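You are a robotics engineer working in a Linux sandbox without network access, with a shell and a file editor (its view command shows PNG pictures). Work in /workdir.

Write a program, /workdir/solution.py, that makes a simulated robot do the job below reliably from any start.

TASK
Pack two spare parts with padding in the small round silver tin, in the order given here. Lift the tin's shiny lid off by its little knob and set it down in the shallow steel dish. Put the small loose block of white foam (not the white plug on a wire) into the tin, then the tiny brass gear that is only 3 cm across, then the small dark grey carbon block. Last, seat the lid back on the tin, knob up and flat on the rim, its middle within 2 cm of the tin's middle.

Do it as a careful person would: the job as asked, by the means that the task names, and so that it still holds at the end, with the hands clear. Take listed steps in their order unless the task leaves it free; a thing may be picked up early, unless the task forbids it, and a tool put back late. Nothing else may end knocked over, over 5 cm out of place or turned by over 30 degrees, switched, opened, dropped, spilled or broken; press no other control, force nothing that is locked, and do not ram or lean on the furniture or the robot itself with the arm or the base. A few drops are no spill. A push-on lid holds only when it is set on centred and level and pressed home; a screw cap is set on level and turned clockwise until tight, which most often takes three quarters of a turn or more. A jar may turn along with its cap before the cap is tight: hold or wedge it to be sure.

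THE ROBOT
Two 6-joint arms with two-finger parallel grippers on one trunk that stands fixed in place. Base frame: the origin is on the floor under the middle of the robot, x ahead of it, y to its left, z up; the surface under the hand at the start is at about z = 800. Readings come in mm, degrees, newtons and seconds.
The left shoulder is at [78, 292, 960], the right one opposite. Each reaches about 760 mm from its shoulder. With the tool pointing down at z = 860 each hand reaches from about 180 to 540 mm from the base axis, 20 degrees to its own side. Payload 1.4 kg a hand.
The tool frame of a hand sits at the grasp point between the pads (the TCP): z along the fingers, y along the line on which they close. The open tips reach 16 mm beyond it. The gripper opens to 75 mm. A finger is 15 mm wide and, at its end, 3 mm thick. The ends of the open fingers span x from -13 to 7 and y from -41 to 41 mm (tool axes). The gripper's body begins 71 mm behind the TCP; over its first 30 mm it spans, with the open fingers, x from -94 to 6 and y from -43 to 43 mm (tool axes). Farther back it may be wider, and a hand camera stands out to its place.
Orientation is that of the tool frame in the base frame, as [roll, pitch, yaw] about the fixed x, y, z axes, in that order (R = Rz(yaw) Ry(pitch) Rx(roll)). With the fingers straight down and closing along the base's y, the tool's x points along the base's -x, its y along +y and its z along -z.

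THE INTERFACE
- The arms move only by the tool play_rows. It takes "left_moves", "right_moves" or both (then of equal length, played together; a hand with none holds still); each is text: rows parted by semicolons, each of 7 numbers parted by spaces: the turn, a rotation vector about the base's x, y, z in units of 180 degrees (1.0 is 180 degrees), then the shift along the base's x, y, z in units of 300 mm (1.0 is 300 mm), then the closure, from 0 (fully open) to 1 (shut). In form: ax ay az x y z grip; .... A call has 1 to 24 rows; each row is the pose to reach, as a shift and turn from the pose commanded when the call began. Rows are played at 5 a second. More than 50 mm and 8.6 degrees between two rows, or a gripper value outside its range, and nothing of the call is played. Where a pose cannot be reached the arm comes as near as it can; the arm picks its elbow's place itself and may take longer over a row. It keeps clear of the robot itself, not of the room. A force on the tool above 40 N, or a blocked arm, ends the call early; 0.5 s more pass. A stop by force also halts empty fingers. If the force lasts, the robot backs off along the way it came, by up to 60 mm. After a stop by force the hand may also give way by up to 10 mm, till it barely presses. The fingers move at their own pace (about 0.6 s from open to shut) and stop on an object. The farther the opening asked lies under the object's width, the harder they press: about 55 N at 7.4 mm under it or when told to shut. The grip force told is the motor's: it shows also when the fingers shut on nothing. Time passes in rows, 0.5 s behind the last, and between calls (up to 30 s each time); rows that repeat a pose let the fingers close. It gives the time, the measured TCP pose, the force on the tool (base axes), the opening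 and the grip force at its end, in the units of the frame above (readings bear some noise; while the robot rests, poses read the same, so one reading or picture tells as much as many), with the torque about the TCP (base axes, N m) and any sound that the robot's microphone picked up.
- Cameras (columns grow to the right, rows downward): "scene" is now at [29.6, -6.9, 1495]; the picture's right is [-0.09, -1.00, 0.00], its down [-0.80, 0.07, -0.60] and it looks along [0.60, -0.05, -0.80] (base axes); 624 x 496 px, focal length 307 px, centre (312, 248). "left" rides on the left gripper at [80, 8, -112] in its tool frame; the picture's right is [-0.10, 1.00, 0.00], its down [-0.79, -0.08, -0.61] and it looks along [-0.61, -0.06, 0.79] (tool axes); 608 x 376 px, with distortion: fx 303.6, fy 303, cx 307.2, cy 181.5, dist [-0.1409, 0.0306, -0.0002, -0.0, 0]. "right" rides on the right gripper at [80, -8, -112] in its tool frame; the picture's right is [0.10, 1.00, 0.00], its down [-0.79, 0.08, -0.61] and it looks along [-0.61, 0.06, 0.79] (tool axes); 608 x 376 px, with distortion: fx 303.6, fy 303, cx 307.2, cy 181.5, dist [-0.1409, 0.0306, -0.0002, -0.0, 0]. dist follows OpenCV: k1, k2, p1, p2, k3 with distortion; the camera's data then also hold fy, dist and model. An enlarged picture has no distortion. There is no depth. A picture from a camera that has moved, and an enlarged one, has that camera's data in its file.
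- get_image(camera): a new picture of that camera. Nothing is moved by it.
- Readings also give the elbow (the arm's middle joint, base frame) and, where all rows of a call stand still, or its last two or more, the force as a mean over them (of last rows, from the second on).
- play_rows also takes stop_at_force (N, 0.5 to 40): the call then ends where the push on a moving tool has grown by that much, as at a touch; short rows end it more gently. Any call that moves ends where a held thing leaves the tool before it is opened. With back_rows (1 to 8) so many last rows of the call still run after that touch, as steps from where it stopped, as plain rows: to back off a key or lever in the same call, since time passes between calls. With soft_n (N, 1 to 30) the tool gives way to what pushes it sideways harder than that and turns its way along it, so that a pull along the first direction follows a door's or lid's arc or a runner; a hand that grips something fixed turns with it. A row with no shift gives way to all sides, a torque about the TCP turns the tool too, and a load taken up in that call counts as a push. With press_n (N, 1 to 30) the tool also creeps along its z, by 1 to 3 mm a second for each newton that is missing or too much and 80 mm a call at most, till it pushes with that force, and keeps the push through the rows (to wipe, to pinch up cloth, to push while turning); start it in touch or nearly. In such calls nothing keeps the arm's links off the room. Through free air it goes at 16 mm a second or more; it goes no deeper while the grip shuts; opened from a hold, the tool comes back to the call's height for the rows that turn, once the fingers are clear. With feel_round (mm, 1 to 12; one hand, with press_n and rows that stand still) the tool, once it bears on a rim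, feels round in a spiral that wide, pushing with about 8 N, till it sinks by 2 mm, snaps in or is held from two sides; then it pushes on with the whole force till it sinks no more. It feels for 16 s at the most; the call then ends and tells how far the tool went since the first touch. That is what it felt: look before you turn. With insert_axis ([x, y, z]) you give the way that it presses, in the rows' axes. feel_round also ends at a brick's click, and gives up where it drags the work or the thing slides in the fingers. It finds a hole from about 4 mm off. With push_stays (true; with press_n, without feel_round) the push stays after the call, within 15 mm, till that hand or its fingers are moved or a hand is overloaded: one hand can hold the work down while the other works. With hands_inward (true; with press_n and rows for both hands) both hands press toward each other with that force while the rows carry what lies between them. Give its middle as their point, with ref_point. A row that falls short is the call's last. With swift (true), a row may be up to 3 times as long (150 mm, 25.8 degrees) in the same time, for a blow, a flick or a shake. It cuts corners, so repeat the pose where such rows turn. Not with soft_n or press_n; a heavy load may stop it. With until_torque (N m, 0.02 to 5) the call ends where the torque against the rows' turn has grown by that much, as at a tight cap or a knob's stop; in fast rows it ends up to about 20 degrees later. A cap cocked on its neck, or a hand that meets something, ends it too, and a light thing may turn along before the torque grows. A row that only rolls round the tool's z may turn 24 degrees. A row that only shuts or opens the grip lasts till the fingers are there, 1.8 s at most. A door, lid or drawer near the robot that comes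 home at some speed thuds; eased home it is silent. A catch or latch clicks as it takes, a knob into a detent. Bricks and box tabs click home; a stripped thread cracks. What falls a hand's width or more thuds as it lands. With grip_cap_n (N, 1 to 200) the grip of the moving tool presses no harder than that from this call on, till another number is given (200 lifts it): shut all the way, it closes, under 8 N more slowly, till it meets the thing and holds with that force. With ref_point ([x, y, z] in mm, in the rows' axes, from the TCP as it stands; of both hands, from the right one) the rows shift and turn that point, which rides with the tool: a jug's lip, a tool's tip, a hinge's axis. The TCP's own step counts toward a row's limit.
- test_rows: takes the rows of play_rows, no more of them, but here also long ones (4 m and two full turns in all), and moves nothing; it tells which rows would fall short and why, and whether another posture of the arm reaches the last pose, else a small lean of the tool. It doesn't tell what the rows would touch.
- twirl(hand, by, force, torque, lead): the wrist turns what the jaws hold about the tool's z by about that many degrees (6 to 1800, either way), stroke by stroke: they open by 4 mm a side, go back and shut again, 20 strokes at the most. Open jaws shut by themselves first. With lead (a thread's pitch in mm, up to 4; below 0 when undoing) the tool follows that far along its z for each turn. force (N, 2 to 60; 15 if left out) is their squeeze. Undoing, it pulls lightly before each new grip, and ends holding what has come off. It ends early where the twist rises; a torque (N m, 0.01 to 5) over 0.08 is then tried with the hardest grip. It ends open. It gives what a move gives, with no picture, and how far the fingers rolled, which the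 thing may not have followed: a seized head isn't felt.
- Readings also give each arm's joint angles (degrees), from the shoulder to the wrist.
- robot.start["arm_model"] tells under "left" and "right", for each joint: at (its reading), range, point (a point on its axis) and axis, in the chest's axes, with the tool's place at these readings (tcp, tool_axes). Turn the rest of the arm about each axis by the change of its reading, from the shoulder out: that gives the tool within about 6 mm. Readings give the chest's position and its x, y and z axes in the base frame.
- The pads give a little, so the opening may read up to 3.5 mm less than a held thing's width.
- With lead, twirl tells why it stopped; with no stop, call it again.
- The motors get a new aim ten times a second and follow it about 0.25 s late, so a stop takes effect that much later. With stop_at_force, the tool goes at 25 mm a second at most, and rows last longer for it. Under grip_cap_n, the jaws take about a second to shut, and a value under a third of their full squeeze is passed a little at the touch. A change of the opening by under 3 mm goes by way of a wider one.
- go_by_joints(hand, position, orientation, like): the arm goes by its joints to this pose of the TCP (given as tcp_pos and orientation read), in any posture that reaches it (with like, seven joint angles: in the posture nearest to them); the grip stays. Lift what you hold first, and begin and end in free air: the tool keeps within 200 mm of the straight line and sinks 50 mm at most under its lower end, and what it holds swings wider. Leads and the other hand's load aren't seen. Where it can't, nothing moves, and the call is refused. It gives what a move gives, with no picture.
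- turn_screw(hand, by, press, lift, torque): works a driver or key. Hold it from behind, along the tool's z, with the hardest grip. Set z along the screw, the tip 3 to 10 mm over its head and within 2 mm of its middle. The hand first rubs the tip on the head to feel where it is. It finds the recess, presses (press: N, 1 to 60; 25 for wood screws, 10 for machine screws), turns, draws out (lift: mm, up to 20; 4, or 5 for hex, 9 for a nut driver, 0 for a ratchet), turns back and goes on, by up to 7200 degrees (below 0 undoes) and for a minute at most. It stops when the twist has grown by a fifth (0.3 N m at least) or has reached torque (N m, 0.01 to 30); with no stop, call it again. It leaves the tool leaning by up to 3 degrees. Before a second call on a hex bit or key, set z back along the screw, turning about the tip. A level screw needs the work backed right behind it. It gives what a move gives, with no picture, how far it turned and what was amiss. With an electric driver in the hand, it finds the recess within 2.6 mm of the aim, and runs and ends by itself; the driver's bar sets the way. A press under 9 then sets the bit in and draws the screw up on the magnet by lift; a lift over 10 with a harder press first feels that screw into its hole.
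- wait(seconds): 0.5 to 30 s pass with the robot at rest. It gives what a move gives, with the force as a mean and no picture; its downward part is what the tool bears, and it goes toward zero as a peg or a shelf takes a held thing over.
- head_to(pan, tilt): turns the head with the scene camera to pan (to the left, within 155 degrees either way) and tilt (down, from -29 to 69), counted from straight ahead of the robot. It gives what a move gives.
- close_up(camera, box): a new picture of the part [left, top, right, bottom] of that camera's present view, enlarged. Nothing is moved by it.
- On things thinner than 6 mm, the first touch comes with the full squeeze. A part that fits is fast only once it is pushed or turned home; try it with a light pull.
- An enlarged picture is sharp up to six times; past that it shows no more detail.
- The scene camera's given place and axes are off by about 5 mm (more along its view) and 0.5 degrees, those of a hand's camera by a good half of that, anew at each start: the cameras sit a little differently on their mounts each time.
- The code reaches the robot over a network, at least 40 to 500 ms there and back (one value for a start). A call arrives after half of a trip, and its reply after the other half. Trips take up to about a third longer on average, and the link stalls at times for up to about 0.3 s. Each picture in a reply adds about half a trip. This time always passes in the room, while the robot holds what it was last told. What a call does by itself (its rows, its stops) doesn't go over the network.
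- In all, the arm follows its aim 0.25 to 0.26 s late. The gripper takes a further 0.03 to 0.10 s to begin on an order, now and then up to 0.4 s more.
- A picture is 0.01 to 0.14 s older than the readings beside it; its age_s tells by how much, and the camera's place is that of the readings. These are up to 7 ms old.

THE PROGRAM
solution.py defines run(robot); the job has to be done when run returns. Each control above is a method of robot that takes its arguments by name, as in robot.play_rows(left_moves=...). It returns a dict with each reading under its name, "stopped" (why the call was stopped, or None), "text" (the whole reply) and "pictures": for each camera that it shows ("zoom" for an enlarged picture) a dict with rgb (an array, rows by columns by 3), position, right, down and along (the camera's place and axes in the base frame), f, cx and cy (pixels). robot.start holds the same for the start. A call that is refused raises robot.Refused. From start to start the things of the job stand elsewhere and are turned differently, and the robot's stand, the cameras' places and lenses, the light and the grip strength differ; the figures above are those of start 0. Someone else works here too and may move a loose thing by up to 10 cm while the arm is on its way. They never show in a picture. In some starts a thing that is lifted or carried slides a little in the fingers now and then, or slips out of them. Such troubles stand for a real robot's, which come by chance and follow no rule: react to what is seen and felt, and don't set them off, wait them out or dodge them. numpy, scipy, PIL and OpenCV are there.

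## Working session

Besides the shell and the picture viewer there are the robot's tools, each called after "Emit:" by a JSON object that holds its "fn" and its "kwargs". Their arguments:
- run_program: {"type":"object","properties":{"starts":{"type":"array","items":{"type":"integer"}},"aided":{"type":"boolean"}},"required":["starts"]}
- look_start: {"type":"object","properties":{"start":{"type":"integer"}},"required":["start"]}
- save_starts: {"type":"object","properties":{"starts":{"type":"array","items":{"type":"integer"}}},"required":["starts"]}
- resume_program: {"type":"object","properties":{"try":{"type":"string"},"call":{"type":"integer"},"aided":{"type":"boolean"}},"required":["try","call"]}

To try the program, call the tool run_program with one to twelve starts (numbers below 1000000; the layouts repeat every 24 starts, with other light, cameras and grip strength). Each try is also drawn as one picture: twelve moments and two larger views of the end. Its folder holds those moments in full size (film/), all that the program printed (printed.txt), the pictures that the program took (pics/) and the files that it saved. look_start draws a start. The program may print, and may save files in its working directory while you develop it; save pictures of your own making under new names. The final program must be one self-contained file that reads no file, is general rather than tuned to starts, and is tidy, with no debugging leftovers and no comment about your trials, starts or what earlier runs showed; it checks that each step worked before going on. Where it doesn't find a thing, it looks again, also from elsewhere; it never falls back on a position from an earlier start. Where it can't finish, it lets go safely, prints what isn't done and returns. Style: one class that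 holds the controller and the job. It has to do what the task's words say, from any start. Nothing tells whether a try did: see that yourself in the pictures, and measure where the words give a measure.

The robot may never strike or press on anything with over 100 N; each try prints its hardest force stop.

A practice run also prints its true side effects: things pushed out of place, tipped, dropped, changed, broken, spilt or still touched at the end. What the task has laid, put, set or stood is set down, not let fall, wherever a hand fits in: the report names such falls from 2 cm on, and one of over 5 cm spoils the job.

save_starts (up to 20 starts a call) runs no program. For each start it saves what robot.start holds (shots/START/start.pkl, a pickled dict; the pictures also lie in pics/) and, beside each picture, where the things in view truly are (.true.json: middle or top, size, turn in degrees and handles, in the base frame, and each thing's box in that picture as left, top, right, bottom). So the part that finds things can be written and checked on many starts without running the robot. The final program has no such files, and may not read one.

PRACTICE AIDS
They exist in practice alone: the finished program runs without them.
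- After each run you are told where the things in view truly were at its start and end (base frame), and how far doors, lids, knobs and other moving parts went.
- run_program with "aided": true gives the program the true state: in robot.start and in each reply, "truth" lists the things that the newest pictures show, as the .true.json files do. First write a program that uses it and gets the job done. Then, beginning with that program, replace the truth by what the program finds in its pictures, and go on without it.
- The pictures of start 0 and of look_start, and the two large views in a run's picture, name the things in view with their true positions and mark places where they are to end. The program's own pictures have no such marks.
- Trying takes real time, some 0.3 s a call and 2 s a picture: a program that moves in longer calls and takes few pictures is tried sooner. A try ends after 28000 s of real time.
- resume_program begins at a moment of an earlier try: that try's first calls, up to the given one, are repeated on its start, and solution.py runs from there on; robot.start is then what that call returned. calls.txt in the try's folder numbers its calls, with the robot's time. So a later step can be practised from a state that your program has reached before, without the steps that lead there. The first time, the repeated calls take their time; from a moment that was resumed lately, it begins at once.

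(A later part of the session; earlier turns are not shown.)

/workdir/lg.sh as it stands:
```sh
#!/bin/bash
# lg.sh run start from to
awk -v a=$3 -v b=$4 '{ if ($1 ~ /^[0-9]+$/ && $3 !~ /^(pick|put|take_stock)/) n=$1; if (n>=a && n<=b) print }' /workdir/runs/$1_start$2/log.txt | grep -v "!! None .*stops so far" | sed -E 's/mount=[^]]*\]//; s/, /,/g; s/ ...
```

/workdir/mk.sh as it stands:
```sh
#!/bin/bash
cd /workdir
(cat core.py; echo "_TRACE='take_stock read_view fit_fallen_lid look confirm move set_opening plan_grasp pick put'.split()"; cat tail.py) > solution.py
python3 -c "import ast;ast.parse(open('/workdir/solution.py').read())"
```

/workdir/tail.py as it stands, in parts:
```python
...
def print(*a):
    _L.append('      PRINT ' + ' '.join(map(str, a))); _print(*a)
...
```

```bash
cd /workdir && ./lg.sh 020 103 84 97 200 | head -30; echo; grep -n -B8 "PRINT Setback" runs/020_start101/log.txt | sed -E 's/, /,/g; s/ +/ /g' | cut -c1-200; for d in runs/0{14,15,16,20}_*; do grep -H "slipped" $d/printed.txt; done; grep -h "set_opening(.*,0) " runs/020_*/log.txt | awk '{print $4,$5}' | sort | tr '\n' ' '
```

```text
 84 177 set_opening(right,75.00) op=74.9 ff=0.1 F=[0.9,-0.2,0.1]
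 85 180 move(right,[314.8,-31.6,975]) err=[-2.5,1.7,-4.3] op=74.9 ff=0.1 F=[-2.5,-2.6,-1.5]
 86 183 move(right,[410.8,69.4,864.5]) err=[-1,1.3,3.8] op=74.9 ff=0.1 F=[-4.1,-3.5,-1]
 87 183 confirm(right,brass gear) -> [0,0,0]
 87 183 look(right) -> view shift=[11.8,-2.7,-7.3] twist=[0.2,3.4,-1.7]
 88 187 set_opening(right,47.00) op=47.1 ff=0.1 F=[-0.8,-1.9,0.6]
 89 188 move(right,[418.5,77.5,835.7],12.00) err=[-2.36,0.03,0.19] op=47.1 ff=0.1 F=[3.3,2,1.5]
 90 189 move(right,[418.5,77.5,835.7],3.00) err=[-0.75,-1.66,-0.8] op=47.1 ff=0.1 F=[0.1,1.6,-0.5]
 91 189 confirm(right,brass gear) -> [-0.5,0,0]
 91 189 look(right) -> view shift=[12.2,-3.5,-8.2] twist=[0.1,3.3,-1.8]
 92 192 move(right,[418,77.5,811.7],6) err=[-1.13,-0.92,-0.22] op=47.1 ff=0.1 F=[0.8,0.8,1.9]
 93 195 set_opening(right,0) op=29.3 ff=21.7 F=[-1,-1.2,0.9]
 94 198 move(right,[416.5,76.6,877.6],16) -> EXC err=[1.29,0.99,-1.81] op=0 ff=23 F=[-2.9,-4,-1]
 !! stopped in row 7 (right hand): the held thing left the tool; the commanded pose is now the measured one []
 PRINT Setback: the brass gear slipped out of the fingers.
102 205 take_stock(brass gear,tin)
 95 201 move(right,[314.5,-31.3,975]) err=[0.77,1.63,-3] op=0 ff=26.7 F=[1.8,0.5,0.9]
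 96 204 move(right,[280,-340,1035]) err=[0.06,2.43,1.99] op=0 ff=27.1 F=[-1.7,1.4,-2.9]

87- 91 217 set_opening(left,47.00) op=46.7 ff=0.1 F=[-0.2,-0.2,0.2]
88- 92 219 move(left,[384.5,237.5,835.7],12.00) err=[-1.29,-0.54,-0.5] op=46.7 ff=0.1 F=[-1.9,0.0,1.1]
89- 93 219 confirm(left,brass gear) -> [0.0,0.0,0.0]
90- 93 219 look(left) -> view mount=[3.3,-0.4,0.2] shift=[-9.0,-0.7,-0.1] twist=[1.4,1.3,5.6]
91- 94 222 move(left,[384.5,237.5,811.7],6) err=[0.57,-0.44,0.79] op=46.7 ff=0.1 F=[-0.8,-1.2,1.9]
92- 95 225 set_opening(left,0) op=28.7 ff=23.0 F=[-0.9,-1.0,0.3]
93- 96 228 move(left,[384.8,237.0,879.4],16) -> EXC err=[-0.77,-0.14,2.12] op=0.0 ff=19.3 F=[1.3,0.1,-0.1]
94- !! stopped in row 6 (left hand): the held thing left the tool; the commanded pose is now the measured one []
95: PRINT Setback: the brass gear slipped out of the fingers.
runs/014_start18/printed.txt:Setback: the brass gear slipped out of the fingers.
runs/014_start2/printed.txt:Setback: the lid slipped out of the fingers.
runs/015_start18/printed.txt:Setback: the brass gear slipped out of the fingers.
runs/020_start101/printed.txt:Setback: the brass gear slipped out of the fingers.
runs/020_start103/printed.txt:Setback: the brass gear slipped out of the fingers.
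op=12.9 ff=16.5 op=13.1 ff=16.5 op=13.2 ff=16.1 op=13.2 ff=16.5 op=13.3 ff=15.3 op=13.3 ff=16.8 op=13.3 ff=20.1 op=18.9 ff=38.8 op=18.9 ff=39.4 op=19.0 ff=34.4 op=19.0 ff=38.2 op=19.1 ff=32.6 op=19.1 ff=35.6 op=19.2 ff=33.7 op=19.2 ff=34.6 op=19.2 ff=35.2 op=19.2 ff=39.5 op=19.3 ff=38.0 op=19.4 ff=35.8 op=19.4 ff=36.8 op=19.5 ff=36.8 op=27.0 ff=21.3 op=27.2 ff=22.6 op=27.3 ff=23.6 op=28.0 ff=21.4 op=28.5 ff=20.7 op=28.5 ff=21.2 op=28.7 ff=23.0 op=29.0 ff=21.3 op=29.3 ff=21.7 
```

```bash
cd /workdir && sed -n 90,96p runs/020_start103/calls.txt | cut -c1-200; cat > solution.py <<'EOF'
def run(robot):
    r = robot.play_rows(right_moves="0 0 0 0 0 0 1; 0 0 0 0 0 0 1; 0 0 0 0 0 0 1", grip_cap_n=200)
    print(r["right_opening"], r["right_finger_force"], r["right_tcp_pos"])
    for k in range(7):
        r = robot.play_rows(right_moves="0 0 0 0 0 0.02 1; 0 0 0 0 0 0.04 1")
        print(r["time"], r["right_opening"], r["right_finger_force"], r["right_tcp_pos"][2], r["stopped"])
EOF
```

```text
90 189.3 s play_rows
91 189.3 s get_image
92 192.5 s play_rows
93 195.1 s play_rows
94 197.9 s play_rows
95 200.7 s play_rows
96 203.6 s play_rows
```

Emit:
{"fn": "resume_program", "kwargs": {"try": "020_start103", "call": 93}}

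```text
start 103: the program ran to its end; ended at 203 s after 8 calls; force stops 0; side effects: none; picture: runs/021_start103/film.png
truly, at the start (base frame, mm): plug middle [410.0, -50.0, 853.0], turned -180.0 degrees; steel parts dish middle [550.0, -80.0, 821.0], turned 180.0 degrees; foam piece middle [375.0, -189.0, 809.0]; dross tin middle [410.0, -50.0, 820.0], turned -180.0 degrees; brass pinion middle [408.0, 68.0, 806.0], turned 43.0 degrees; carbon brush middle [520.0, 45.0, 804.0], turned 33.0 degrees; output shaft middle [396.0, -262.0, 850.0], turned to -0.0 degrees (shut -2.0, open 2.0); worm gearbox middle [417.0, -319.0, 859.0], turned -164.0 degrees; output shaft middle [569.0, -196.0, 850.0], turned to -0.0 degrees (shut -2.0, open 2.0); output shaft middle [519.0, -326.0, 850.0], turned to -0.0 degrees (shut -2.0, open 2.0); worm gearbox middle [575.0, -257.0, 859.0], turned -178.0 degrees; shaft sleeve middle [643.0, 297.0, 820.0], turned -71.0 degrees; shaft sleeve middle [645.0, 362.0, 820.0], turned -93.0 degrees; worm gearbox middle [541.0, -383.0, 859.0], turned -162.0 degrees; white connector middle [626.0, -182.0, 808.0], turned -108.0 degrees; worm wheel middle [630.0, 510.0, 814.0], turned -180.0 degrees
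truly, at the end (base frame, mm): plug middle [548.0, -81.0, 827.0], turned 169.0 degrees; steel parts dish middle [550.0, -80.0, 821.0], turned 180.0 degrees; dross tin middle [410.0, -50.0, 820.0], turned 180.0 degrees; brass pinion middle [414.0, 55.0, 806.0], turned 39.0 degrees; carbon brush middle [520.0, 45.0, 804.0], turned 33.0 degrees; output shaft middle [569.0, -196.0, 850.0], turned to -0.0 degrees (shut -2.0, open 2.0); grease tub middle [724.0, 126.0, 838.0], turned -180.0 degrees; white connector middle [626.0, -182.0, 808.0], turned -108.0 degrees; sensor lead middle [720.0, -37.0, 812.0]; shaft sleeve middle [643.0, 297.0, 820.0], turned -71.0 degrees; worm gearbox middle [575.0, -257.0, 859.0], turned -178.0 degrees; shaft sleeve middle [701.0, 300.0, 820.0], turned -67.0 degrees; shaft sleeve middle [645.0, 362.0, 820.0], turned -93.0 degrees; sleeve tote middle [700.0, 330.0, 825.0], turned -90.0 degrees; output shaft middle [730.0, -186.0, 850.0], turned to -0.0 degrees (shut -2.0, open 2.0); phase lead middle [807.0, -18.0, 883.0]
truly, parts that move: output shaft turns from -2 (shut) to 2 (open) degrees: -0 at the start, -0 to -0 on the way, -0 at the end; output shaft turns from -2 (shut) to 2 (open) degrees: -0 at the start, -0 to -0 on the way, -0 at the end; output shaft turns from -2 (shut) to 2 (open) degrees: -0 at the start, -0 to -0 on the way, -0 at the end; output shaft turns from -2 (shut) to 2 (open) degrees: 0 at the start, 0 to 0 on the way, 0 at the end; output shaft turns from -2 (shut) to 2 (open) degrees: -0 at the start, -0 to -0 on the way, -0 at the end; output shaft turns from -2 (shut) to 2 (open) degrees: -0 at the start, -0 to -0 on the way, -0 at the end
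28.8 55.5 [401.1, 76.2, 826.4]
196.5 28.8 56.3 829.8 None
197.5 28.8 55.9 837.5 None
198.4 28.8 56.0 844.3 None
199.4 28.8 55.9 856.6 None
200.4 28.8 55.8 868.6 None
202.3 0.0 43.0 882.9 stopped in row 2 (right hand): the held thing left the tool; the commanded pose is now the measured one
203.3 0.0 43.3 890.8 None
```

```bash
cd /workdir && cp core.py core_v6.py && ./mk.sh
```

```text
(no output)
```

Emit:
{"fn": "run_program", "kwargs": {"starts": [108,109,110,111,112,113,114,115]}}

```text
start 108: the program ran to its end; ended at 342 s after 169 calls; force stops 0; side effects: none; picture: runs/022_start108/film.png
truly, at the start (base frame, mm): plug middle [410.0, -50.0, 853.0], turned 180.0 degrees; steel parts dish middle [550.0, -80.0, 821.0], turned 180.0 degrees; foam piece middle [375.0, -189.0, 809.0]; dross tin middle [410.0, -50.0, 820.0], turned 180.0 degrees; brass pinion middle [475.0, 145.0, 806.0], turned -22.0 degrees; carbon brush middle [393.0, 142.0, 804.0], turned 109.0 degrees; output shaft middle [396.0, -262.0, 850.0], turned to -0.0 degrees (shut -2.0, open 2.0); worm gearbox middle [416.0, -319.0, 859.0], turned -164.0 degrees; output shaft middle [569.0, -196.0, 850.0], turned to -0.0 degrees (shut -2.0, open 2.0); output shaft middle [518.0, -326.0, 850.0], turned to -0.0 degrees (shut -2.0, open 2.0); shaft sleeve middle [644.0, 297.0, 820.0], turned -71.0 degrees; worm gearbox middle [575.0, -257.0, 859.0], turned -178.0 degrees; shaft sleeve middle [645.0, 362.0, 820.0], turned -93.0 degrees; worm gearbox middle [541.0, -383.0, 859.0], turned -162.0 degrees; worm wheel middle [630.0, 510.0, 814.0], turned 180.0 degrees; white connector middle [626.0, -182.0, 808.0], turned -108.0 degrees
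truly, at the end (base frame, mm): plug middle [407.0, -49.0, 853.0], turned -179.0 degrees; steel parts dish middle [550.0, -80.0, 821.0], turned 180.0 degrees; foam piece middle [399.0, -63.0, 813.0]; dross tin middle [410.0, -49.0, 820.0], turned 179.0 degrees; brass pinion middle [411.0, -44.0, 810.0], turned -118.0 degrees; carbon brush middle [413.0, -45.0, 823.0], turned 78.0 degrees; worm gearbox middle [416.0, -319.0, 859.0], turned -164.0 degrees; output shaft middle [396.0, -262.0, 850.0], turned to -0.0 degrees (shut -2.0, open 2.0); worm gearbox middle [413.0, -504.0, 859.0], turned -80.0 degrees; output shaft middle [414.0, -507.0, 850.0], turned to 0.0 degrees (shut -2.0, open 2.0); output shaft middle [332.0, -561.0, 850.0], turned to -0.0 degrees (shut -2.0, open 2.0); output shaft middle [518.0, -326.0, 850.0], turned to -0.0 degrees (shut -2.0, open 2.0); worm gearbox middle [541.0, -383.0, 859.0], turned -162.0 degrees; worm gearbox middle [321.0, -621.0, 859.0], turned 166.0 degrees; worm gearbox middle [575.0, -257.0, 859.0], turned -178.0 degrees; output shaft middle [569.0, -196.0, 850.0], turned to -0.0 degrees (shut -2.0, open 2.0)
truly, parts that move: output shaft turns from -2 (shut) to 2 (open) degrees: -0 at the start, -0 to -0 on the way, -0 at the end; output shaft turns from -2 (shut) to 2 (open) degrees: -0 at the start, -0 to -0 on the way, -0 at the end; output shaft turns from -2 (shut) to 2 (open) degrees: -0 at the start, -0 to -0 on the way, -0 at the end; output shaft turns from -2 (shut) to 2 (open) degrees: 0 at the start, 0 to 0 on the way, 0 at the end; output shaft turns from -2 (shut) to 2 (open) degrees: -0 at the start, -0 to -0 on the way, -0 at the end; output shaft turns from -2 (shut) to 2 (open) degrees: -0 at the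 start, -0 to -0 on the way, -0 at the end
The foam, the gear and the carbon block are in the tin, and the lid is on.

start 109: the program ran to its end; ended at 349 s after 166 calls; force stops 0; side effects: none; picture: runs/022_start109/film.png
truly, at the start (base frame, mm): plug middle [360.0, 50.0, 853.0], turned -180.0 degrees; steel parts dish middle [500.0, 20.0, 821.0], turned 180.0 degrees; foam piece middle [325.0, -89.0, 809.0]; dross tin middle [360.0, 50.0, 820.0], turned -180.0 degrees; brass pinion middle [287.0, 225.0, 806.0], turned -135.0 degrees; carbon brush middle [447.0, 266.0, 804.0], turned -87.0 degrees; output shaft middle [364.0, -407.0, 850.0], turned to 0.0 degrees (shut -2.0, open 2.0); worm gearbox middle [363.0, -403.0, 859.0], turned -80.0 degrees; gear motor middle [395.0, -526.0, 922.0], turned -172.0 degrees; worm gearbox middle [491.0, -283.0, 859.0], turned -162.0 degrees; gear motor middle [512.0, -594.0, 922.0], turned -175.0 degrees; output shaft middle [282.0, -461.0, 850.0], turned to -0.0 degrees (shut -2.0, open 2.0); worm gearbox middle [271.0, -521.0, 859.0], turned 166.0 degrees; output shaft middle [469.0, -226.0, 850.0], turned to -0.0 degrees (shut -2.0, open 2.0); worm gearbox middle [636.0, -264.0, 859.0], turned -156.0 degrees; worm gearbox middle [367.0, -219.0, 859.0], turned -164.0 degrees
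truly, at the end (base frame, mm): plug middle [360.0, 51.0, 853.0], turned 179.0 degrees; steel parts dish middle [500.0, 20.0, 821.0], turned 180.0 degrees; foam piece middle [372.0, 64.0, 813.0]; dross tin middle [361.0, 51.0, 820.0], turned 180.0 degrees; brass pinion middle [356.0, 47.0, 810.0], turned 112.0 degrees; carbon brush middle [361.0, 53.0, 824.0], turned 52.0 degrees; worm gearbox middle [363.0, -403.0, 859.0], turned -80.0 degrees; output shaft middle [364.0, -407.0, 850.0], turned to 0.0 degrees (shut -2.0, open 2.0); output shaft middle [282.0, -461.0, 850.0], turned to -0.0 degrees (shut -2.0, open 2.0); worm gearbox middle [367.0, -219.0, 859.0], turned -164.0 degrees; worm gearbox middle [271.0, -521.0, 859.0], turned 166.0 degrees; gear motor middle [395.0, -526.0, 922.0], turned -172.0 degrees; output shaft middle [346.0, -162.0, 850.0], turned to -0.0 degrees (shut -2.0, open 2.0); worm gearbox middle [491.0, -283.0, 859.0], turned -162.0 degrees; output shaft middle [469.0, -226.0, 850.0], turned to -0.0 degrees (shut -2.0, open 2.0); gear motor middle [385.0, -649.0, 922.0], turned -170.0 degrees
truly, parts that move: output shaft turns from -2 (shut) to 2 (open) degrees: 0 at the start, 0 to 0 on the way, 0 at the end; output shaft turns from -2 (shut) to 2 (open) degrees: -0 at the start, -0 to -0 on the way, -0 at the end; output shaft turns from -2 (shut) to 2 (open) degrees: -0 at the start, -0 to -0 on the way, -0 at the end; output shaft turns from -2 (shut) to 2 (open) degrees: -0 at the start, -0 to -0 on the way, -0 at the end; output shaft turns from -2 (shut) to 2 (open) degrees: -0 at the start, -0 to -0 on the way, -0 at the end; output shaft turns from -2 (shut) to 2 (open) degrees: -0 at the start, -0 to -0 on the way, -0 at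 the end; output shaft turns from -2 (shut) to 2 (open) degrees: -0 at the start, -0 to -0 on the way, -0 at the end
The foam, the gear and the carbon block are in the tin, and the lid is on.

start 110: the program ran to its end; ended at 410 s after 188 calls; force stops 0; side effects: none; picture: runs/022_start110/film.png
truly, at the start (base frame, mm): plug middle [410.0, 0.0, 853.0], turned -180.0 degrees; steel parts dish middle [544.0, 6.0, 821.0], turned 7.0 degrees; foam piece middle [375.0, -139.0, 809.0]; dross tin middle [410.0, 0.0, 820.0], turned -180.0 degrees; brass pinion middle [352.0, 131.0, 806.0], turned 87.0 degrees; carbon brush middle [553.0, 194.0, 804.0], turned -130.0 degrees; output shaft middle [396.0, -212.0, 850.0], turned to -0.0 degrees (shut -2.0, open 2.0); worm gearbox middle [417.0, -269.0, 859.0], turned -164.0 degrees; output shaft middle [519.0, -276.0, 850.0], turned to -0.0 degrees (shut -2.0, open 2.0); output shaft middle [569.0, -146.0, 850.0], turned to -0.0 degrees (shut -2.0, open 2.0); worm gearbox middle [575.0, -207.0, 859.0], turned -178.0 degrees; worm gearbox middle [541.0, -333.0, 859.0], turned -162.0 degrees; worm gearbox middle [413.0, -453.0, 859.0], turned -80.0 degrees; output shaft middle [414.0, -457.0, 850.0], turned to 0.0 degrees (shut -2.0, open 2.0); white connector middle [626.0, -132.0, 808.0], turned -108.0 degrees; shaft sleeve middle [643.0, 347.0, 820.0], turned -71.0 degrees
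truly, at the end (base frame, mm): plug middle [410.0, 3.0, 853.0], turned 175.0 degrees; steel parts dish middle [544.0, 6.0, 821.0], turned 7.0 degrees; foam piece middle [421.0, 15.0, 813.0]; dross tin middle [411.0, 2.0, 820.0], turned -180.0 degrees; brass pinion middle [405.0, -3.0, 810.0], turned 64.0 degrees; carbon brush middle [410.0, 0.0, 824.0], turned -147.0 degrees; worm gearbox middle [417.0, -269.0, 859.0], turned -164.0 degrees; worm gearbox middle [413.0, -453.0, 859.0], turned -80.0 degrees; output shaft middle [414.0, -457.0, 850.0], turned to 0.0 degrees (shut -2.0, open 2.0); output shaft middle [332.0, -511.0, 850.0], turned to -0.0 degrees (shut -2.0, open 2.0); output shaft middle [396.0, -212.0, 850.0], turned to -0.0 degrees (shut -2.0, open 2.0); worm gearbox middle [321.0, -571.0, 859.0], turned 166.0 degrees; output shaft middle [519.0, -276.0, 850.0], turned to -0.0 degrees (shut -2.0, open 2.0); worm gearbox middle [541.0, -333.0, 859.0], turned -162.0 degrees; gear motor middle [445.0, -576.0, 922.0], turned -172.0 degrees; worm gearbox middle [575.0, -207.0, 859.0], turned -178.0 degrees
truly, parts that move: output shaft turns from -2 (shut) to 2 (open) degrees: -0 at the start, -0 to -0 on the way, -0 at the end; output shaft turns from -2 (shut) to 2 (open) degrees: -0 at the start, -0 to -0 on the way, -0 at the end; output shaft turns from -2 (shut) to 2 (open) degrees: -0 at the start, -0 to -0 on the way, -0 at the end; output shaft turns from -2 (shut) to 2 (open) degrees: 0 at the start, 0 to 0 on the way, 0 at the end; output shaft turns from -2 (shut) to 2 (open) degrees: -0 at the start, -0 to -0 on the way, -0 at the end; output shaft turns from -2 (shut) to 2 (open) degrees: -0 at the start, -0 to -0 on the way, -0 at the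 end; output shaft turns from -2 (shut) to 2 (open) degrees: -0 at the start, -0 to -0 on the way, -0 at the end; output shaft turns from -2 (shut) to 2 (open) degrees: 0 at the start, 0 to 0 on the way, 0 at the end
Setback: the lid slipped out of the fingers.
The foam, the gear and the carbon block are in the tin, and the lid is on.

start 111: the program ran to its end; ended at 341 s after 167 calls; force stops 0; side effects: none; picture: runs/022_start111/film.png
truly, at the start (base frame, mm): plug middle [410.0, -50.0, 853.0], turned 180.0 degrees; steel parts dish middle [552.0, -13.0, 821.0], turned 94.0 degrees; foam piece middle [375.0, -189.0, 809.0]; dross tin middle [410.0, -50.0, 820.0], turned 180.0 degrees; brass pinion middle [327.0, 161.0, 806.0], turned 166.0 degrees; carbon brush middle [492.0, 174.0, 804.0], turned 164.0 degrees; output shaft middle [396.0, -262.0, 850.0], turned to -0.0 degrees (shut -2.0, open 2.0); worm gearbox middle [416.0, -319.0, 859.0], turned -164.0 degrees; output shaft middle [569.0, -196.0, 850.0], turned to -0.0 degrees (shut -2.0, open 2.0); output shaft middle [518.0, -326.0, 850.0], turned to -0.0 degrees (shut -2.0, open 2.0); worm gearbox middle [575.0, -257.0, 859.0], turned -178.0 degrees; worm gearbox middle [541.0, -383.0, 859.0], turned -162.0 degrees; white connector middle [626.0, -182.0, 808.0], turned -108.0 degrees
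truly, at the end (base frame, mm): plug middle [411.0, -48.0, 853.0], turned -179.0 degrees; steel parts dish middle [552.0, -13.0, 821.0], turned 94.0 degrees; foam piece middle [403.0, -54.0, 812.0]; dross tin middle [413.0, -47.0, 820.0], turned 177.0 degrees; brass pinion middle [423.0, -40.0, 810.0], turned 121.0 degrees; carbon brush middle [412.0, -48.0, 824.0], turned 159.0 degrees; output shaft middle [396.0, -262.0, 850.0], turned to -0.0 degrees (shut -2.0, open 2.0); worm gearbox middle [416.0, -319.0, 859.0], turned -164.0 degrees; worm gearbox middle [413.0, -504.0, 859.0], turned -80.0 degrees; output shaft middle [414.0, -507.0, 850.0], turned to 0.0 degrees (shut -2.0, open 2.0); output shaft middle [332.0, -561.0, 850.0], turned to -0.0 degrees (shut -2.0, open 2.0); output shaft middle [518.0, -326.0, 850.0], turned to -0.0 degrees (shut -2.0, open 2.0); worm gearbox middle [541.0, -383.0, 859.0], turned -162.0 degrees; worm gearbox middle [321.0, -621.0, 859.0], turned 166.0 degrees; worm gearbox middle [575.0, -257.0, 859.0], turned -178.0 degrees; output shaft middle [569.0, -196.0, 850.0], turned to -0.0 degrees (shut -2.0, open 2.0)
truly, parts that move: output shaft turns from -2 (shut) to 2 (open) degrees: -0 at the start, -0 to -0 on the way, -0 at the end; output shaft turns from -2 (shut) to 2 (open) degrees: -0 at the start, -0 to -0 on the way, -0 at the end; output shaft turns from -2 (shut) to 2 (open) degrees: -0 at the start, -0 to -0 on the way, -0 at the end; output shaft turns from -2 (shut) to 2 (open) degrees: 0 at the start, 0 to 0 on the way, 0 at the end; output shaft turns from -2 (shut) to 2 (open) degrees: -0 at the start, -0 to -0 on the way, -0 at the end; output shaft turns from -2 (shut) to 2 (open) degrees: -0 at the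 start, -0 to -0 on the way, -0 at the end; output shaft turns from -2 (shut) to 2 (open) degrees: -0 at the start, -0 to -0 on the way, -0 at the end
The foam, the gear and the carbon block are in the tin, and the lid is on.

start 112: the program ran to its end; ended at 443 s after 194 calls; force stops 0; side effects: none; picture: runs/022_start112/film.png
truly, at the start (base frame, mm): plug middle [460.0, -50.0, 853.0], turned 180.0 degrees; steel parts dish middle [600.0, -80.0, 821.0], turned 180.0 degrees; foam piece middle [425.0, -189.0, 809.0]; dross tin middle [460.0, -50.0, 820.0], turned 180.0 degrees; brass pinion middle [514.0, 175.0, 806.0], turned -153.0 degrees; carbon brush middle [572.0, 109.0, 804.0], turned 177.0 degrees; output shaft middle [382.0, -561.0, 850.0], turned to -0.0 degrees (shut -2.0, open 2.0); worm gearbox middle [371.0, -621.0, 859.0], turned 166.0 degrees; worm gearbox middle [463.0, -504.0, 859.0], turned -80.0 degrees; output shaft middle [464.0, -507.0, 850.0], turned to 0.0 degrees (shut -2.0, open 2.0); worm gearbox middle [466.0, -319.0, 859.0], turned -164.0 degrees; output shaft middle [446.0, -262.0, 850.0], turned to -0.0 degrees (shut -2.0, open 2.0); gear motor middle [494.0, -627.0, 922.0], turned -172.0 degrees; output shaft middle [568.0, -326.0, 850.0], turned to -0.0 degrees (shut -2.0, open 2.0); worm gearbox middle [591.0, -383.0, 859.0], turned -162.0 degrees; gear motor middle [485.0, -749.0, 922.0], turned -170.0 degrees
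truly, at the end (base frame, mm): plug middle [462.0, -48.0, 853.0], turned 180.0 degrees; steel parts dish middle [600.0, -80.0, 821.0], turned 180.0 degrees; foam piece middle [463.0, -61.0, 814.0]; dross tin middle [458.0, -50.0, 820.0], turned -175.0 degrees; brass pinion middle [450.0, -42.0, 810.0], turned 154.0 degrees; carbon brush middle [458.0, -47.0, 824.0], turned 140.0 degrees; output shaft middle [446.0, -262.0, 850.0], turned to -0.0 degrees (shut -2.0, open 2.0); worm gearbox middle [466.0, -319.0, 859.0], turned -164.0 degrees; worm gearbox middle [463.0, -504.0, 859.0], turned -80.0 degrees; output shaft middle [382.0, -561.0, 850.0], turned to -0.0 degrees (shut -2.0, open 2.0); output shaft middle [464.0, -507.0, 850.0], turned to 0.0 degrees (shut -2.0, open 2.0); output shaft middle [568.0, -326.0, 850.0], turned to -0.0 degrees (shut -2.0, open 2.0); worm gearbox middle [371.0, -621.0, 859.0], turned 166.0 degrees; worm gearbox middle [591.0, -383.0, 859.0], turned -162.0 degrees; worm gearbox middle [625.0, -257.0, 859.0], turned -178.0 degrees; gear motor middle [494.0, -627.0, 922.0], turned -172.0 degrees
truly, parts that move: output shaft turns from -2 (shut) to 2 (open) degrees: -0 at the start, -0 to -0 on the way, -0 at the end; output shaft turns from -2 (shut) to 2 (open) degrees: 0 at the start, 0 to 0 on the way, 0 at the end; output shaft turns from -2 (shut) to 2 (open) degrees: -0 at the start, -0 to -0 on the way, -0 at the end; output shaft turns from -2 (shut) to 2 (open) degrees: -0 at the start, -0 to -0 on the way, -0 at the end; output shaft turns from -2 (shut) to 2 (open) degrees: -0 at the start, -0 to -0 on the way, -0 at the end; output shaft turns from -2 (shut) to 2 (open) degrees: -0 at the start, -0 to -0 on the way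, -0 at the end; output shaft turns from -2 (shut) to 2 (open) degrees: -0 at the start, -0 to -0 on the way, -0 at the end; output shaft turns from -2 (shut) to 2 (open) degrees: -0 at the start, -0 to -0 on the way, -0 at the end
Setback: the brass gear slipped out of the fingers.
The foam, the gear and the carbon block are in the tin, and the lid is on.

start 113: the program ran to its end; ended at 357 s after 169 calls; force stops 0; side effects: none; picture: runs/022_start113/film.png
truly, at the start (base frame, mm): plug middle [460.0, 0.0, 853.0], turned 180.0 degrees; steel parts dish middle [600.0, -30.0, 821.0], turned 180.0 degrees; foam piece middle [425.0, -139.0, 809.0]; dross tin middle [460.0, 0.0, 820.0], turned 180.0 degrees; brass pinion middle [442.0, 128.0, 806.0], turned 130.0 degrees; carbon brush middle [391.0, 48.0, 804.0], turned -96.0 degrees; output shaft middle [446.0, -212.0, 850.0], turned to -0.0 degrees (shut -2.0, open 2.0); worm gearbox middle [466.0, -269.0, 859.0], turned -164.0 degrees; output shaft middle [568.0, -276.0, 850.0], turned to -0.0 degrees (shut -2.0, open 2.0); output shaft middle [619.0, -146.0, 850.0], turned to -0.0 degrees (shut -2.0, open 2.0); worm gearbox middle [625.0, -207.0, 859.0], turned -178.0 degrees; worm gearbox middle [463.0, -454.0, 859.0], turned -80.0 degrees; worm gearbox middle [591.0, -333.0, 859.0], turned -162.0 degrees; output shaft middle [464.0, -457.0, 850.0], turned to 0.0 degrees (shut -2.0, open 2.0)
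truly, at the end (base frame, mm): plug middle [458.0, 0.0, 853.0], turned -165.0 degrees; steel parts dish middle [600.0, -30.0, 821.0], turned 180.0 degrees; foam piece middle [449.0, -13.0, 813.0]; dross tin middle [460.0, 0.0, 820.0], turned -180.0 degrees; brass pinion middle [467.0, 6.0, 810.0], turned 64.0 degrees; carbon brush middle [462.0, -1.0, 823.0], turned -145.0 degrees; worm gearbox middle [466.0, -269.0, 859.0], turned -164.0 degrees; output shaft middle [382.0, -511.0, 850.0], turned to -0.0 degrees (shut -2.0, open 2.0); output shaft middle [446.0, -212.0, 850.0], turned to -0.0 degrees (shut -2.0, open 2.0); worm gearbox middle [463.0, -454.0, 859.0], turned -80.0 degrees; output shaft middle [464.0, -457.0, 850.0], turned to 0.0 degrees (shut -2.0, open 2.0); worm gearbox middle [371.0, -571.0, 859.0], turned 166.0 degrees; output shaft middle [568.0, -276.0, 850.0], turned to -0.0 degrees (shut -2.0, open 2.0); worm gearbox middle [591.0, -333.0, 859.0], turned -162.0 degrees; gear motor middle [494.0, -577.0, 922.0], turned -172.0 degrees; worm gearbox middle [625.0, -207.0, 859.0], turned -178.0 degrees
truly, parts that move: output shaft turns from -2 (shut) to 2 (open) degrees: -0 at the start, -0 to -0 on the way, -0 at the end; output shaft turns from -2 (shut) to 2 (open) degrees: -0 at the start, -0 to -0 on the way, -0 at the end; output shaft turns from -2 (shut) to 2 (open) degrees: -0 at the start, -0 to -0 on the way, -0 at the end; output shaft turns from -2 (shut) to 2 (open) degrees: 0 at the start, 0 to 0 on the way, 0 at the end; output shaft turns from -2 (shut) to 2 (open) degrees: -0 at the start, -0 to -0 on the way, -0 at the end; output shaft turns from -2 (shut) to 2 (open) degrees: -0 at the start, -0 to -0 on the way, -0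 at the end; output shaft turns from -2 (shut) to 2 (open) degrees: -0 at the start, -0 to -0 on the way, -0 at the end
The foam, the gear and the carbon block are in the tin, and the lid is on.

start 114: the program ran to its end; ended at 391 s after 181 calls; force stops 0; side effects: none; picture: runs/022_start114/film.png
truly, at the start (base frame, mm): plug middle [460.0, -50.0, 853.0], turned 180.0 degrees; steel parts dish middle [582.0, -27.0, 821.0], turned -1.0 degrees; foam piece middle [425.0, -189.0, 809.0]; dross tin middle [460.0, -50.0, 820.0], turned 180.0 degrees; brass pinion middle [471.0, 159.0, 806.0], turned -117.0 degrees; carbon brush middle [526.0, 200.0, 804.0], turned 42.0 degrees; worm gearbox middle [466.0, -319.0, 859.0], turned -164.0 degrees; output shaft middle [619.0, -196.0, 850.0], turned to -0.0 degrees (shut -2.0, open 2.0); output shaft middle [568.0, -326.0, 850.0], turned to -0.0 degrees (shut -2.0, open 2.0); worm gearbox middle [625.0, -257.0, 859.0], turned -178.0 degrees; shaft sleeve middle [694.0, 297.0, 820.0], turned -71.0 degrees; shaft sleeve middle [695.0, 362.0, 820.0], turned -93.0 degrees
truly, at the end (base frame, mm): plug middle [435.0, -4.0, 853.0], turned -173.0 degrees; steel parts dish middle [582.0, -27.0, 821.0], turned -1.0 degrees; foam piece middle [424.0, 10.0, 813.0]; dross tin middle [435.0, -3.0, 820.0], turned 177.0 degrees; brass pinion middle [441.0, -9.0, 810.0], turned -152.0 degrees; carbon brush middle [439.0, -6.0, 823.0], turned -40.0 degrees; output shaft middle [446.0, -262.0, 850.0], turned to -0.0 degrees (shut -2.0, open 2.0); worm gearbox middle [466.0, -319.0, 859.0], turned -164.0 degrees; worm gearbox middle [463.0, -504.0, 859.0], turned -80.0 degrees; output shaft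 middle [382.0, -561.0, 850.0], turned to -0.0 degrees (shut -2.0, open 2.0); output shaft middle [464.0, -507.0, 850.0], turned to 0.0 degrees (shut -2.0, open 2.0); worm gearbox middle [371.0, -621.0, 859.0], turned 166.0 degrees; worm gearbox middle [591.0, -383.0, 859.0], turned -162.0 degrees; worm gearbox middle [625.0, -257.0, 859.0], turned -178.0 degrees; output shaft middle [619.0, -196.0, 850.0], turned to -0.0 degrees (shut -2.0, open 2.0); gear motor middle [494.0, -627.0, 922.0], turned -172.0 degrees
truly, parts that move: output shaft turns from -2 (shut) to 2 (open) degrees: -0 at the start, -0 to -0 on the way, -0 at the end; output shaft turns from -2 (shut) to 2 (open) degrees: -0 at the start, -0 to -0 on the way, -0 at the end; output shaft turns from -2 (shut) to 2 (open) degrees: 0 at the start, 0 to 0 on the way, 0 at the end; output shaft turns from -2 (shut) to 2 (open) degrees: -0 at the start, -0 to -0 on the way, -0 at the end; output shaft turns from -2 (shut) to 2 (open) degrees: -0 at the start, -0 to -0 on the way, -0 at the end; output shaft turns from -2 (shut) to 2 (open) degrees: -0 at the start, -0 to -0 on the way, -0 at the end; output shaft turns from -2 (shut) to 2 (open) degrees: -0 at the start, -0 to -0 on the way, -0 at the end
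Setback: the tin is no longer where it was seen.
The foam, the gear and the carbon block are in the tin, and the lid is on.

start 115: the program ran to its end; ended at 262 s after 139 calls; force stops 0; side effects: none; picture: runs/022_start115/film.png
truly, at the start (base frame, mm): plug middle [460.0, 0.0, 853.0], turned -180.0 degrees; steel parts dish middle [600.0, -30.0, 821.0], turned 180.0 degrees; foam piece middle [425.0, -139.0, 809.0]; dross tin middle [460.0, 0.0, 820.0], turned -180.0 degrees; brass pinion middle [541.0, 208.0, 806.0], turned -48.0 degrees; carbon brush middle [489.0, 96.0, 804.0], turned -50.0 degrees; worm gearbox middle [467.0, -269.0, 859.0], turned -164.0 degrees; output shaft middle [446.0, -212.0, 850.0], turned to -0.0 degrees (shut -2.0, open 2.0); worm gearbox middle [463.0, -453.0, 859.0], turned -80.0 degrees; output shaft middle [464.0, -457.0, 850.0], turned to 0.0 degrees (shut -2.0, open 2.0); output shaft middle [382.0, -511.0, 850.0], turned to -0.0 degrees (shut -2.0, open 2.0); output shaft middle [569.0, -276.0, 850.0], turned to -0.0 degrees (shut -2.0, open 2.0); worm gearbox middle [371.0, -571.0, 859.0], turned 166.0 degrees; worm gearbox middle [591.0, -333.0, 859.0], turned -162.0 degrees; worm gearbox middle [625.0, -207.0, 859.0], turned -178.0 degrees; output shaft middle [619.0, -146.0, 850.0], turned to -0.0 degrees (shut -2.0, open 2.0)
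truly, at the end (base frame, mm): plug middle [465.0, 0.0, 853.0], turned 168.0 degrees; steel parts dish middle [600.0, -30.0, 821.0], turned 180.0 degrees; foam piece middle [425.0, -139.0, 809.0]; dross tin middle [462.0, 1.0, 820.0], turned -180.0 degrees; brass pinion middle [541.0, 208.0, 806.0], turned -48.0 degrees; carbon brush middle [489.0, 96.0, 804.0], turned -50.0 degrees; worm gearbox middle [467.0, -269.0, 859.0], turned -164.0 degrees; output shaft middle [382.0, -511.0, 850.0], turned to -0.0 degrees (shut -2.0, open 2.0); output shaft middle [446.0, -212.0, 850.0], turned to -0.0 degrees (shut -2.0, open 2.0); worm gearbox middle [463.0, -453.0, 859.0], turned -80.0 degrees; output shaft middle [464.0, -457.0, 850.0], turned to 0.0 degrees (shut -2.0, open 2.0); worm gearbox middle [371.0, -571.0, 859.0], turned 166.0 degrees; output shaft middle [569.0, -276.0, 850.0], turned to -0.0 degrees (shut -2.0, open 2.0); worm gearbox middle [591.0, -333.0, 859.0], turned -162.0 degrees; gear motor middle [495.0, -576.0, 922.0], turned -172.0 degrees; worm gearbox middle [625.0, -207.0, 859.0], turned -178.0 degrees
truly, parts that move: output shaft turns from -2 (shut) to 2 (open) degrees: -0 at the start, -0 to -0 on the way, -0 at the end; output shaft turns from -2 (shut) to 2 (open) degrees: 0 at the start, 0 to 0 on the way, 0 at the end; output shaft turns from -2 (shut) to 2 (open) degrees: -0 at the start, -0 to -0 on the way, -0 at the end; output shaft turns from -2 (shut) to 2 (open) degrees: -0 at the start, -0 to -0 on the way, -0 at the end; output shaft turns from -2 (shut) to 2 (open) degrees: -0 at the start, -0 to -0 on the way, -0 at the end; output shaft turns from -2 (shut) to 2 (open) degrees: -0 at the start, -0 to -0 on the way,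 -0 at the end; output shaft turns from -2 (shut) to 2 (open) degrees: -0 at the start, -0 to -0 on the way, -0 at the end
Setback: something keeps the lid from going down.
Setback: something keeps the lid from going down.
Setback: something keeps the lid from going down.
Setback: something keeps the lid from going down.
Setback: something keeps the lid from going down.
Setback: something keeps the lid from going down.
Not done: the lid is not put in the dish.
Not done: the foam block is not put in the tin.
Not done: the brass gear is not put in the tin.
Not done: the carbon block is not put in the tin.
Not done: the lid is not put on the tin.
```

```bash
cd /workdir && ./lg.sh 022 115 20 75 210 | grep -v "set_opening" | head -60
```

```text
 20 28 look(right) -> view(872,True) shift=[-5.6,-1.5,-2.9] twist=[-1.48,2.29,1.23]
 28 36 take_stock(lid,dish)
 21 32 move(right,[376.3,-107.9,975]) err=[-0.72,-0.12,0.02] op=75.1 ff=0 F=[3.5,3.4,1.7]
 22 35 move(right,[280,-340,1035]) err=[0.33,-0.03,0.41] op=75.1 ff=0.1 F=[0.7,0.9,-1.5]
 28 36 read_view(view)dish[595.5,-26.5,800]0.50 tin[458.2,3.2,800] lid[458.2,3.2,840]0.41 foam[422.5,-134,800]0.82 bras[538,210,800]0.83 carb[480,105,800]0.73 marks=
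 38 73 pick(lid,dish) -> right
 28 36 plan_grasp(lid[458.2,3.2,840],dish[595.5,-26.5,800]) -> {arm=right point=[458.2,3.2,856.5] width=19.00 opening=37.00 pitch=37 axis=22.29 cost=5.81}
 30 59 move(right,[352.3,-73,975]) err=[-1.1,-1.2,-3.7] op=75.1 ff=0 F=[-2.9,-3.9,-1.6]
 31 62 move(right,[441.5,-3.6,905.5]) err=[-0.13,0.37,2.21] op=75.1 ff=0.1 F=[-3,-2.4,-1.4]
 32 62 confirm(right,lid) -> [0.7,0.7,0] fit=[458.9,3.9,840]0.00 score=0.21
 32 62 look(right) -> view(438,True) shift=[-3.8,-4.6,-8.2] twist=[-0.88,2.84,0.41]
 34 66 move(right,[458.9,3.9,880.5],12.00) err=[-0.22,1.11,-0.13] op=37.1 ff=0.1 F=[-4.2,-3.6,0.3]
 35 66 confirm(right,lid) -> [0,-0.2,0] fit=[458.9,3.7,840]0.00 score=0.16
 35 66 look(right) -> view(296,True) shift=[-3.9,-4.8,-8.5] twist=[-0.83,2.86,0.4]
 36 69 move(right,[458.9,3.7,856.5],6) err=[-1.56,0.73,-0.82] op=37.1 ff=0.2 F=[0.7,0.9,3]
 38 73 move(right,[458.2,4.2,883.6],16) err=[-1.7,-0.6,-4.6] op=19.7 ff=38.5 F=[-0.1,-1.1,-2.4]
 47 92 put(right,dish) -> EXC
 39 77 move(right,[595.2,-26.6,883.8]) err=[1.16,-0.29,0.75] op=19.1 ff=32.7 F=[-2.6,-1.5,-0.1]
 40 77 confirm(right,dish) -> [0.2,-0.2,0] fit=[595.7,-26.7,800]0.00 score=0.32
 40 77 look(right) -> view(167,True) shift=[-5.6,-3.6,-8.4] twist=[-1.26,2.57,1.05]
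 41 80 move(right,[595.4,-26.8,865.8],12.00) err=[-3.5,-0.5,-4] op=19.1 ff=33.2 F=[-1.3,0.4,0.1]
 42 82 move(right,[595.4,-26.8,865.8],3.00) err=[1.9,1.8,3] op=19.1 ff=32.3 F=[9.2,5,-0.3]
 43 83 move(right,[595.4,-26.8,865.8],3.00) err=[-5,-1.6,-8.4] op=19.1 ff=32.5 F=[-8.8,-3.9,-3.1]
 44 85 move(right,[595.4,-26.8,865.8],3.00) err=[0.7,1.2,3.6] op=19.1 ff=32.8 F=[0.1,0.9,-0.3]
 45 88 move(right,[595.4,-26.8,835.8]) err=[0.5,1.3,8] op=19.1 ff=32.4 F=[2.9,1.5,3.9]
 46 89 move(right,[595.4,-26.8,827.8]) err=[1.3,1.1,16] op=19.1 ff=32.9 F=[5.7,2.6,8.8]
 47 92 move(right,[595.4,-26.8,883.8]) err=[-0.7,-0.72,0.65] op=19.1 ff=32.3 F=[-12.6,-6.7,-2.7]
 PRINT Setback: something keeps the lid from going down.
 55 99 take_stock(lid,dish)
 48 95 move(right,[389.8,-132,975]) err=[1.9,1.3,4.6] op=19.1 ff=32.2 F=[1.8,1.3,0.6]
 49 98 move(right,[280,-340,1035]) err=[1.4,0.1,-4.6] op=19.1 ff=32.3 F=[-2.3,1.3,-2.8]
 55 99 read_view(view)dish[595.5,-26.5,800]0.51 tin[456.5,3.2,800]0.70 foam[422.5,-134,800]0.81 bras[538,210,800]0.83 carb[480.5,104.5,800]0.73 marks=
 62 121 put(right,dish) -> EXC
 56 107 move(right,[389.6,-131.7,975]) err=[-0.63,-0.71,2.76] op=19.1 ff=32.9 F=[-1.8,-2.5,-0.2]
 57 112 move(right,[595.2,-26.6,883.8]) err=[0.1,-1.1,3.4] op=19.1 ff=32.7 F=[-8.3,-3.6,-1.6]
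 58 112 confirm(right,dish) -> [0.2,0,0] fit=[595.7,-26.5,800]0.00 score=0.33
 58 112 look(right) -> view(167,True) shift=[-4.7,-5.3,-8.6] twist=[-1.24,2.6,1.22]
 59 114 move(right,[595.4,-26.6,865.8],12.00) err=[0.59,-1.42,0.16] op=19.1 ff=32.5 F=[2.9,1.7,1.6]
 60 116 move(right,[595.4,-26.6,835.8]) err=[3.8,0.6,8.1] op=19.1 ff=32.1 F=[3.4,0.9,4.3]
 61 118 move(right,[595.4,-26.6,827.8]) err=[4.6,1,15.6] op=19.1 ff=32.1 F=[6.1,2.2,6.6]
 62 121 move(right,[595.4,-26.6,883.8]) err=[0.39,-1.61,-0.14] op=19.1 ff=32.3 F=[-5.6,-2.8,-2.3]
 PRINT Setback: something keeps the lid from going down.
 70 128 take_stock(lid,dish)
 63 124 move(right,[390.1,-132.6,975]) err=[1.27,0.92,2.31] op=19.1 ff=31.8 F=[2.7,0.8,0.7]
 64 127 move(right,[280,-340,1035]) err=[-1,-0.1,-4.7] op=19.1 ff=31.8 F=[-2.2,0.3,-2.6]
 70 128 read_view(view)dish[595.5,-26.5,800]0.51 tin[456.5,3.2,800]0.70 foam[422.5,-134,800]0.82 bras[538,210,800]0.83 carb[480,105,800]0.73 marks=
 77 147 put(right,dish) -> EXC
 71 134 move(right,[389.6,-131.7,975]) err=[0.8,0.5,4.2] op=19.1 ff=32.8 F=[-0.6,-1.3,-0.1]
 72 139 move(right,[595.2,-26.6,883.8]) err=[0.32,1.08,-1.42] op=19.1 ff=31.7 F=[-6.8,-3.7,-1.8]
 73 139 confirm(right,dish) -> [0.2,-0.2,0] fit=[595.7,-26.7,800]0.00 score=0.33
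 73 139 look(right) -> view(161,True) shift=[-4.5,-6,-7.9] twist=[-1.11,2.6,1.19]
 74 141 move(right,[595.4,-26.8,865.8],12.00) err=[-1.62,-0.56,-2.82] op=19.1 ff=32.7 F=[7.4,3,1.2]
 75 143 move(right,[595.4,-26.8,835.8]) err=[4.2,3,9.1] op=19.1 ff=32.3 F=[3.8,2.9,3.3]
```

```bash
cd /workdir && ls runs/022_start115/pics | grep right.png | head -20 | tr '\n' ' '; python3 - <<'EOF'
import cv2,numpy as np,glob
d='runs/022_start115/pics/'
fs=sorted(glob.glob(d+'*_right.png'))
ims=[cv2.imread(f) for f in fs if int(f.split('/')[-1][:3]) in (35,40,58,73)]
cv2.imwrite('v/a.png',np.vstack([np.hstack(ims[:2]),np.hstack(ims[2:4])]))
EOF
./lg.sh 022 115 36 39 250; ./lg.sh 022 115 118 140 200 | tail -22; grep -A3 "put(.*dish" runs/02[02]_*/log.txt | head -0; for d in runs/020_* runs/022_*; do echo -n "$d "; awk '/put\(.*dish/{f=1} f&&/set_opening/{print p; exit} f{p=$0}' $d/log.txt | sed -E 's/ +/ /g' | cut -c1-130; done
```

```text
000_right.png 024_right.png 039_right.png 042_right.png 049_right.png 071_right.png 090_right.png 107_right.png 124_right.png 143_right.png  36 69 move(right,[458.9,3.7,856.5],6) err=[-1.56,0.73,-0.82] op=37.1 ff=0.2 F=[0.7,0.9,3]
 37 72 set_opening(right,0) op=19.7 ff=37.8 F=[-3.3,-2.3,2]
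 38 73 move(right,[458.2,4.2,883.6],16) err=[-1.7,-0.6,-4.6] op=19.7 ff=38.5 F=[-0.1,-1.1,-2.4]
 47 92 put(right,dish) -> EXC
 39 77 move(right,[595.2,-26.6,883.8]) err=[1.16,-0.29,0.75] op=19.1 ff=32.7 F=[-2.6,-1.5,-0.1]
120 224 look(right) -> view(165,True) shift=[-5.2,-4.2,-8.2] twist=[-1.22,2.58,1.06]
121 226 move(right,[596,-26.4,865.8],12.00) err=[-0.25,0.69,2.29] op=19.1 ff=31.3 F=[-3.3,-2.9,1.2]
122 229 move(right,[596,-26.4,835.8]) err=[3.6,1.8,8.4] op=19.1 ff=32.1 F=[5.7,3.4,5.4]
123 230 move(right,[596,-26.4,827.8]) err=[3.7,2.1,15.9] op=19.1 ff=31.9 F=[2.5,1.4,6.1]
124 233 move(right,[596,-26.4,883.8]) err=[0.06,0.83,-0.39] op=19.1 ff=31.6 F=[-4.3,-3.6,-2.4]
 PRINT Setback: something keeps the lid from going down.
132 240 take_stock(lid,dish)
125 236 move(right,[389.5,-131.4,975]) err=[0.7,0.9,3.2] op=19.1 ff=32.4 F=[3.2,0.7,0.6]
126 239 move(right,[280,-340,1035]) err=[3.8,1.1,-2] op=19.1 ff=32.3 F=[-4.2,-0.2,-5.5]
132 240 read_view(view)dish[595.8,-26.1,800]0.50 tin[456.5,3.2,800]0.70 foam[422.5,-134,800]0.82 bras[538,210,800]0.82 carb[480,105,800]0.73 marks=
133 248 move(right,[354.1,-75.4,975]) err=[-2.8,-0.24,-1.11] op=19.1 ff=31.1 F=[-0.5,-0.7,2.2]
134 251 move(right,[458.2,4.2,865.6]) err=[3.8,-0.9,5.2] op=19.1 ff=31.8 F=[-3.8,-2,1.6]
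135 253 move(right,[458.2,4.2,854.6]) err=[3.7,1.1,15.1] op=19.1 ff=32.2 F=[-0.8,-1,8]
136 255 set_opening(right,44.00) op=43.9 ff=0.2 F=[-0.1,0.4,0]
137 257 move(right,[462.1,5.5,879.2]) err=[0.1,-2.24,-1.51] op=43.9 ff=0.1 F=[0,0.4,-2]
138 260 move(right,[355.5,-77.2,975]) err=[1.22,-1.45,0.96] op=43.9 ff=0.1 F=[2.8,2.2,0.6]
139 262 move(right,[280,-340,1035]) err=[0.13,-1.48,-2.99] op=43.9 ff=0.1 F=[-1.3,0,-2.4]
 PRINT Not done: the lid is not put in the dish.
 PRINT Not done: the foam block is not put in the tin.
 PRINT Not done: the brass gear is not put in the tin.
 PRINT Not done: the carbon block is not put in the tin.
 PRINT Not done: the lid is not put on the tin.
runs/020_start100  45 80 move(right,[547.8, -25.8, 824.4]) err=[-0.6, 1.3, 5.8] op=19.2 ff=33.7 F=[0.2, 0.8, 2.5]
runs/020_start101  45 86 move(left,[585.0, 2.7, 828.6]) err=[-0.51, -0.56, 1.62] op=19.2 ff=35.3 F=[-0.1, -1.0, 1.3]
runs/020_start102  46 78 move(right,[549.8, -27.1, 828.6]) err=[0.84, 0.06, 2.95] op=19.3 ff=38.4 F=[1.2, 0.5, 1.8]
runs/020_start103  42 68 move(right,[559.9, -71.3, 829.2]) err=[-1.12, -0.11, 1.47] op=18.9 ff=38.8 F=[-3.4, -1.5, 0.6]
runs/020_start104  41 76 move(right,[498.8, -76.6, 827.9]) err=[-1.0, 1.74, 1.48] op=19.2 ff=33.1 F=[0.2, 0.5, 1.9]
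runs/020_start105 runs/020_start106  46 82 move(right,[537.3, -54.7, 829.6]) err=[-1.2, -0.07, 1.88] op=19.2 ff=40.4 F=[-6.5, -3.1, 0.4]
runs/020_start107  41 74 move(right,[550.5, -81.5, 828.6]) err=[-0.15, 1.49, 2.26] op=19.1 ff=36.8 F=[5.0, 2.3, 0.4]
runs/022_start108  42 71 move(right,[561.3, -75.6, 827.1]) err=[2.05, 2.05, 1.69] op=19.2 ff=34.7 F=[-0.8, 0.4, 1.7]
runs/022_start109  43 80 move(left,[503.4, 29.3, 829.2]) err=[0.22, -1.1, 1.2] op=18.8 ff=39.5 F=[2.0, -0.7, 3.1]
runs/022_start110  64 128 move(left,[537.0, 7.0, 826.8]) err=[0.2, 0.01, 2.01] op=19.1 ff=39.4 F=[-2.2, 0.9, 1.0]
runs/022_start111  41 78 move(right,[562.3, -20.9, 828.2]) err=[0.7, 1.6, 3.1] op=18.9 ff=35.7 F=[-5.3, -3.5, 0.7]
runs/022_start112  45 90 move(right,[609.7, -78.0, 831.7]) err=[2.65, 0.7, 1.22] op=19.1 ff=34.3 F=[-4.4, -2.1, 0.4]
runs/022_start113  45 91 move(right,[595.8, -22.5, 828.2]) err=[0.74, 1.39, 2.0] op=19.7 ff=37.3 F=[-0.5, -1.2, 1.5]
runs/022_start114  42 84 move(right,[575.6, -25.3, 830.2]) err=[-0.37, 0.02, 0.13] op=19.2 ff=35.7 F=[-4.2, -2.2, 1.3]
runs/022_start115 135 253 move(right,[458.2, 4.2, 854.6]) err=[3.7, 1.1, 15.1] op=19.1 ff=32.2 F=[-0.8, -1.0, 8.0]Traceback (most recent call last):
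  File "<stdin>", line 5, in <module>
    return _nx.concatenate(arrs, 1, dtype=dtype, casting=casting)
           ~~~~~~~~~~~~~~~^^^^^^^^^^^^^^^^^^^^^^^^^^^^^^^^^^^^^^^
ValueError: need at least one array to concatenate
```

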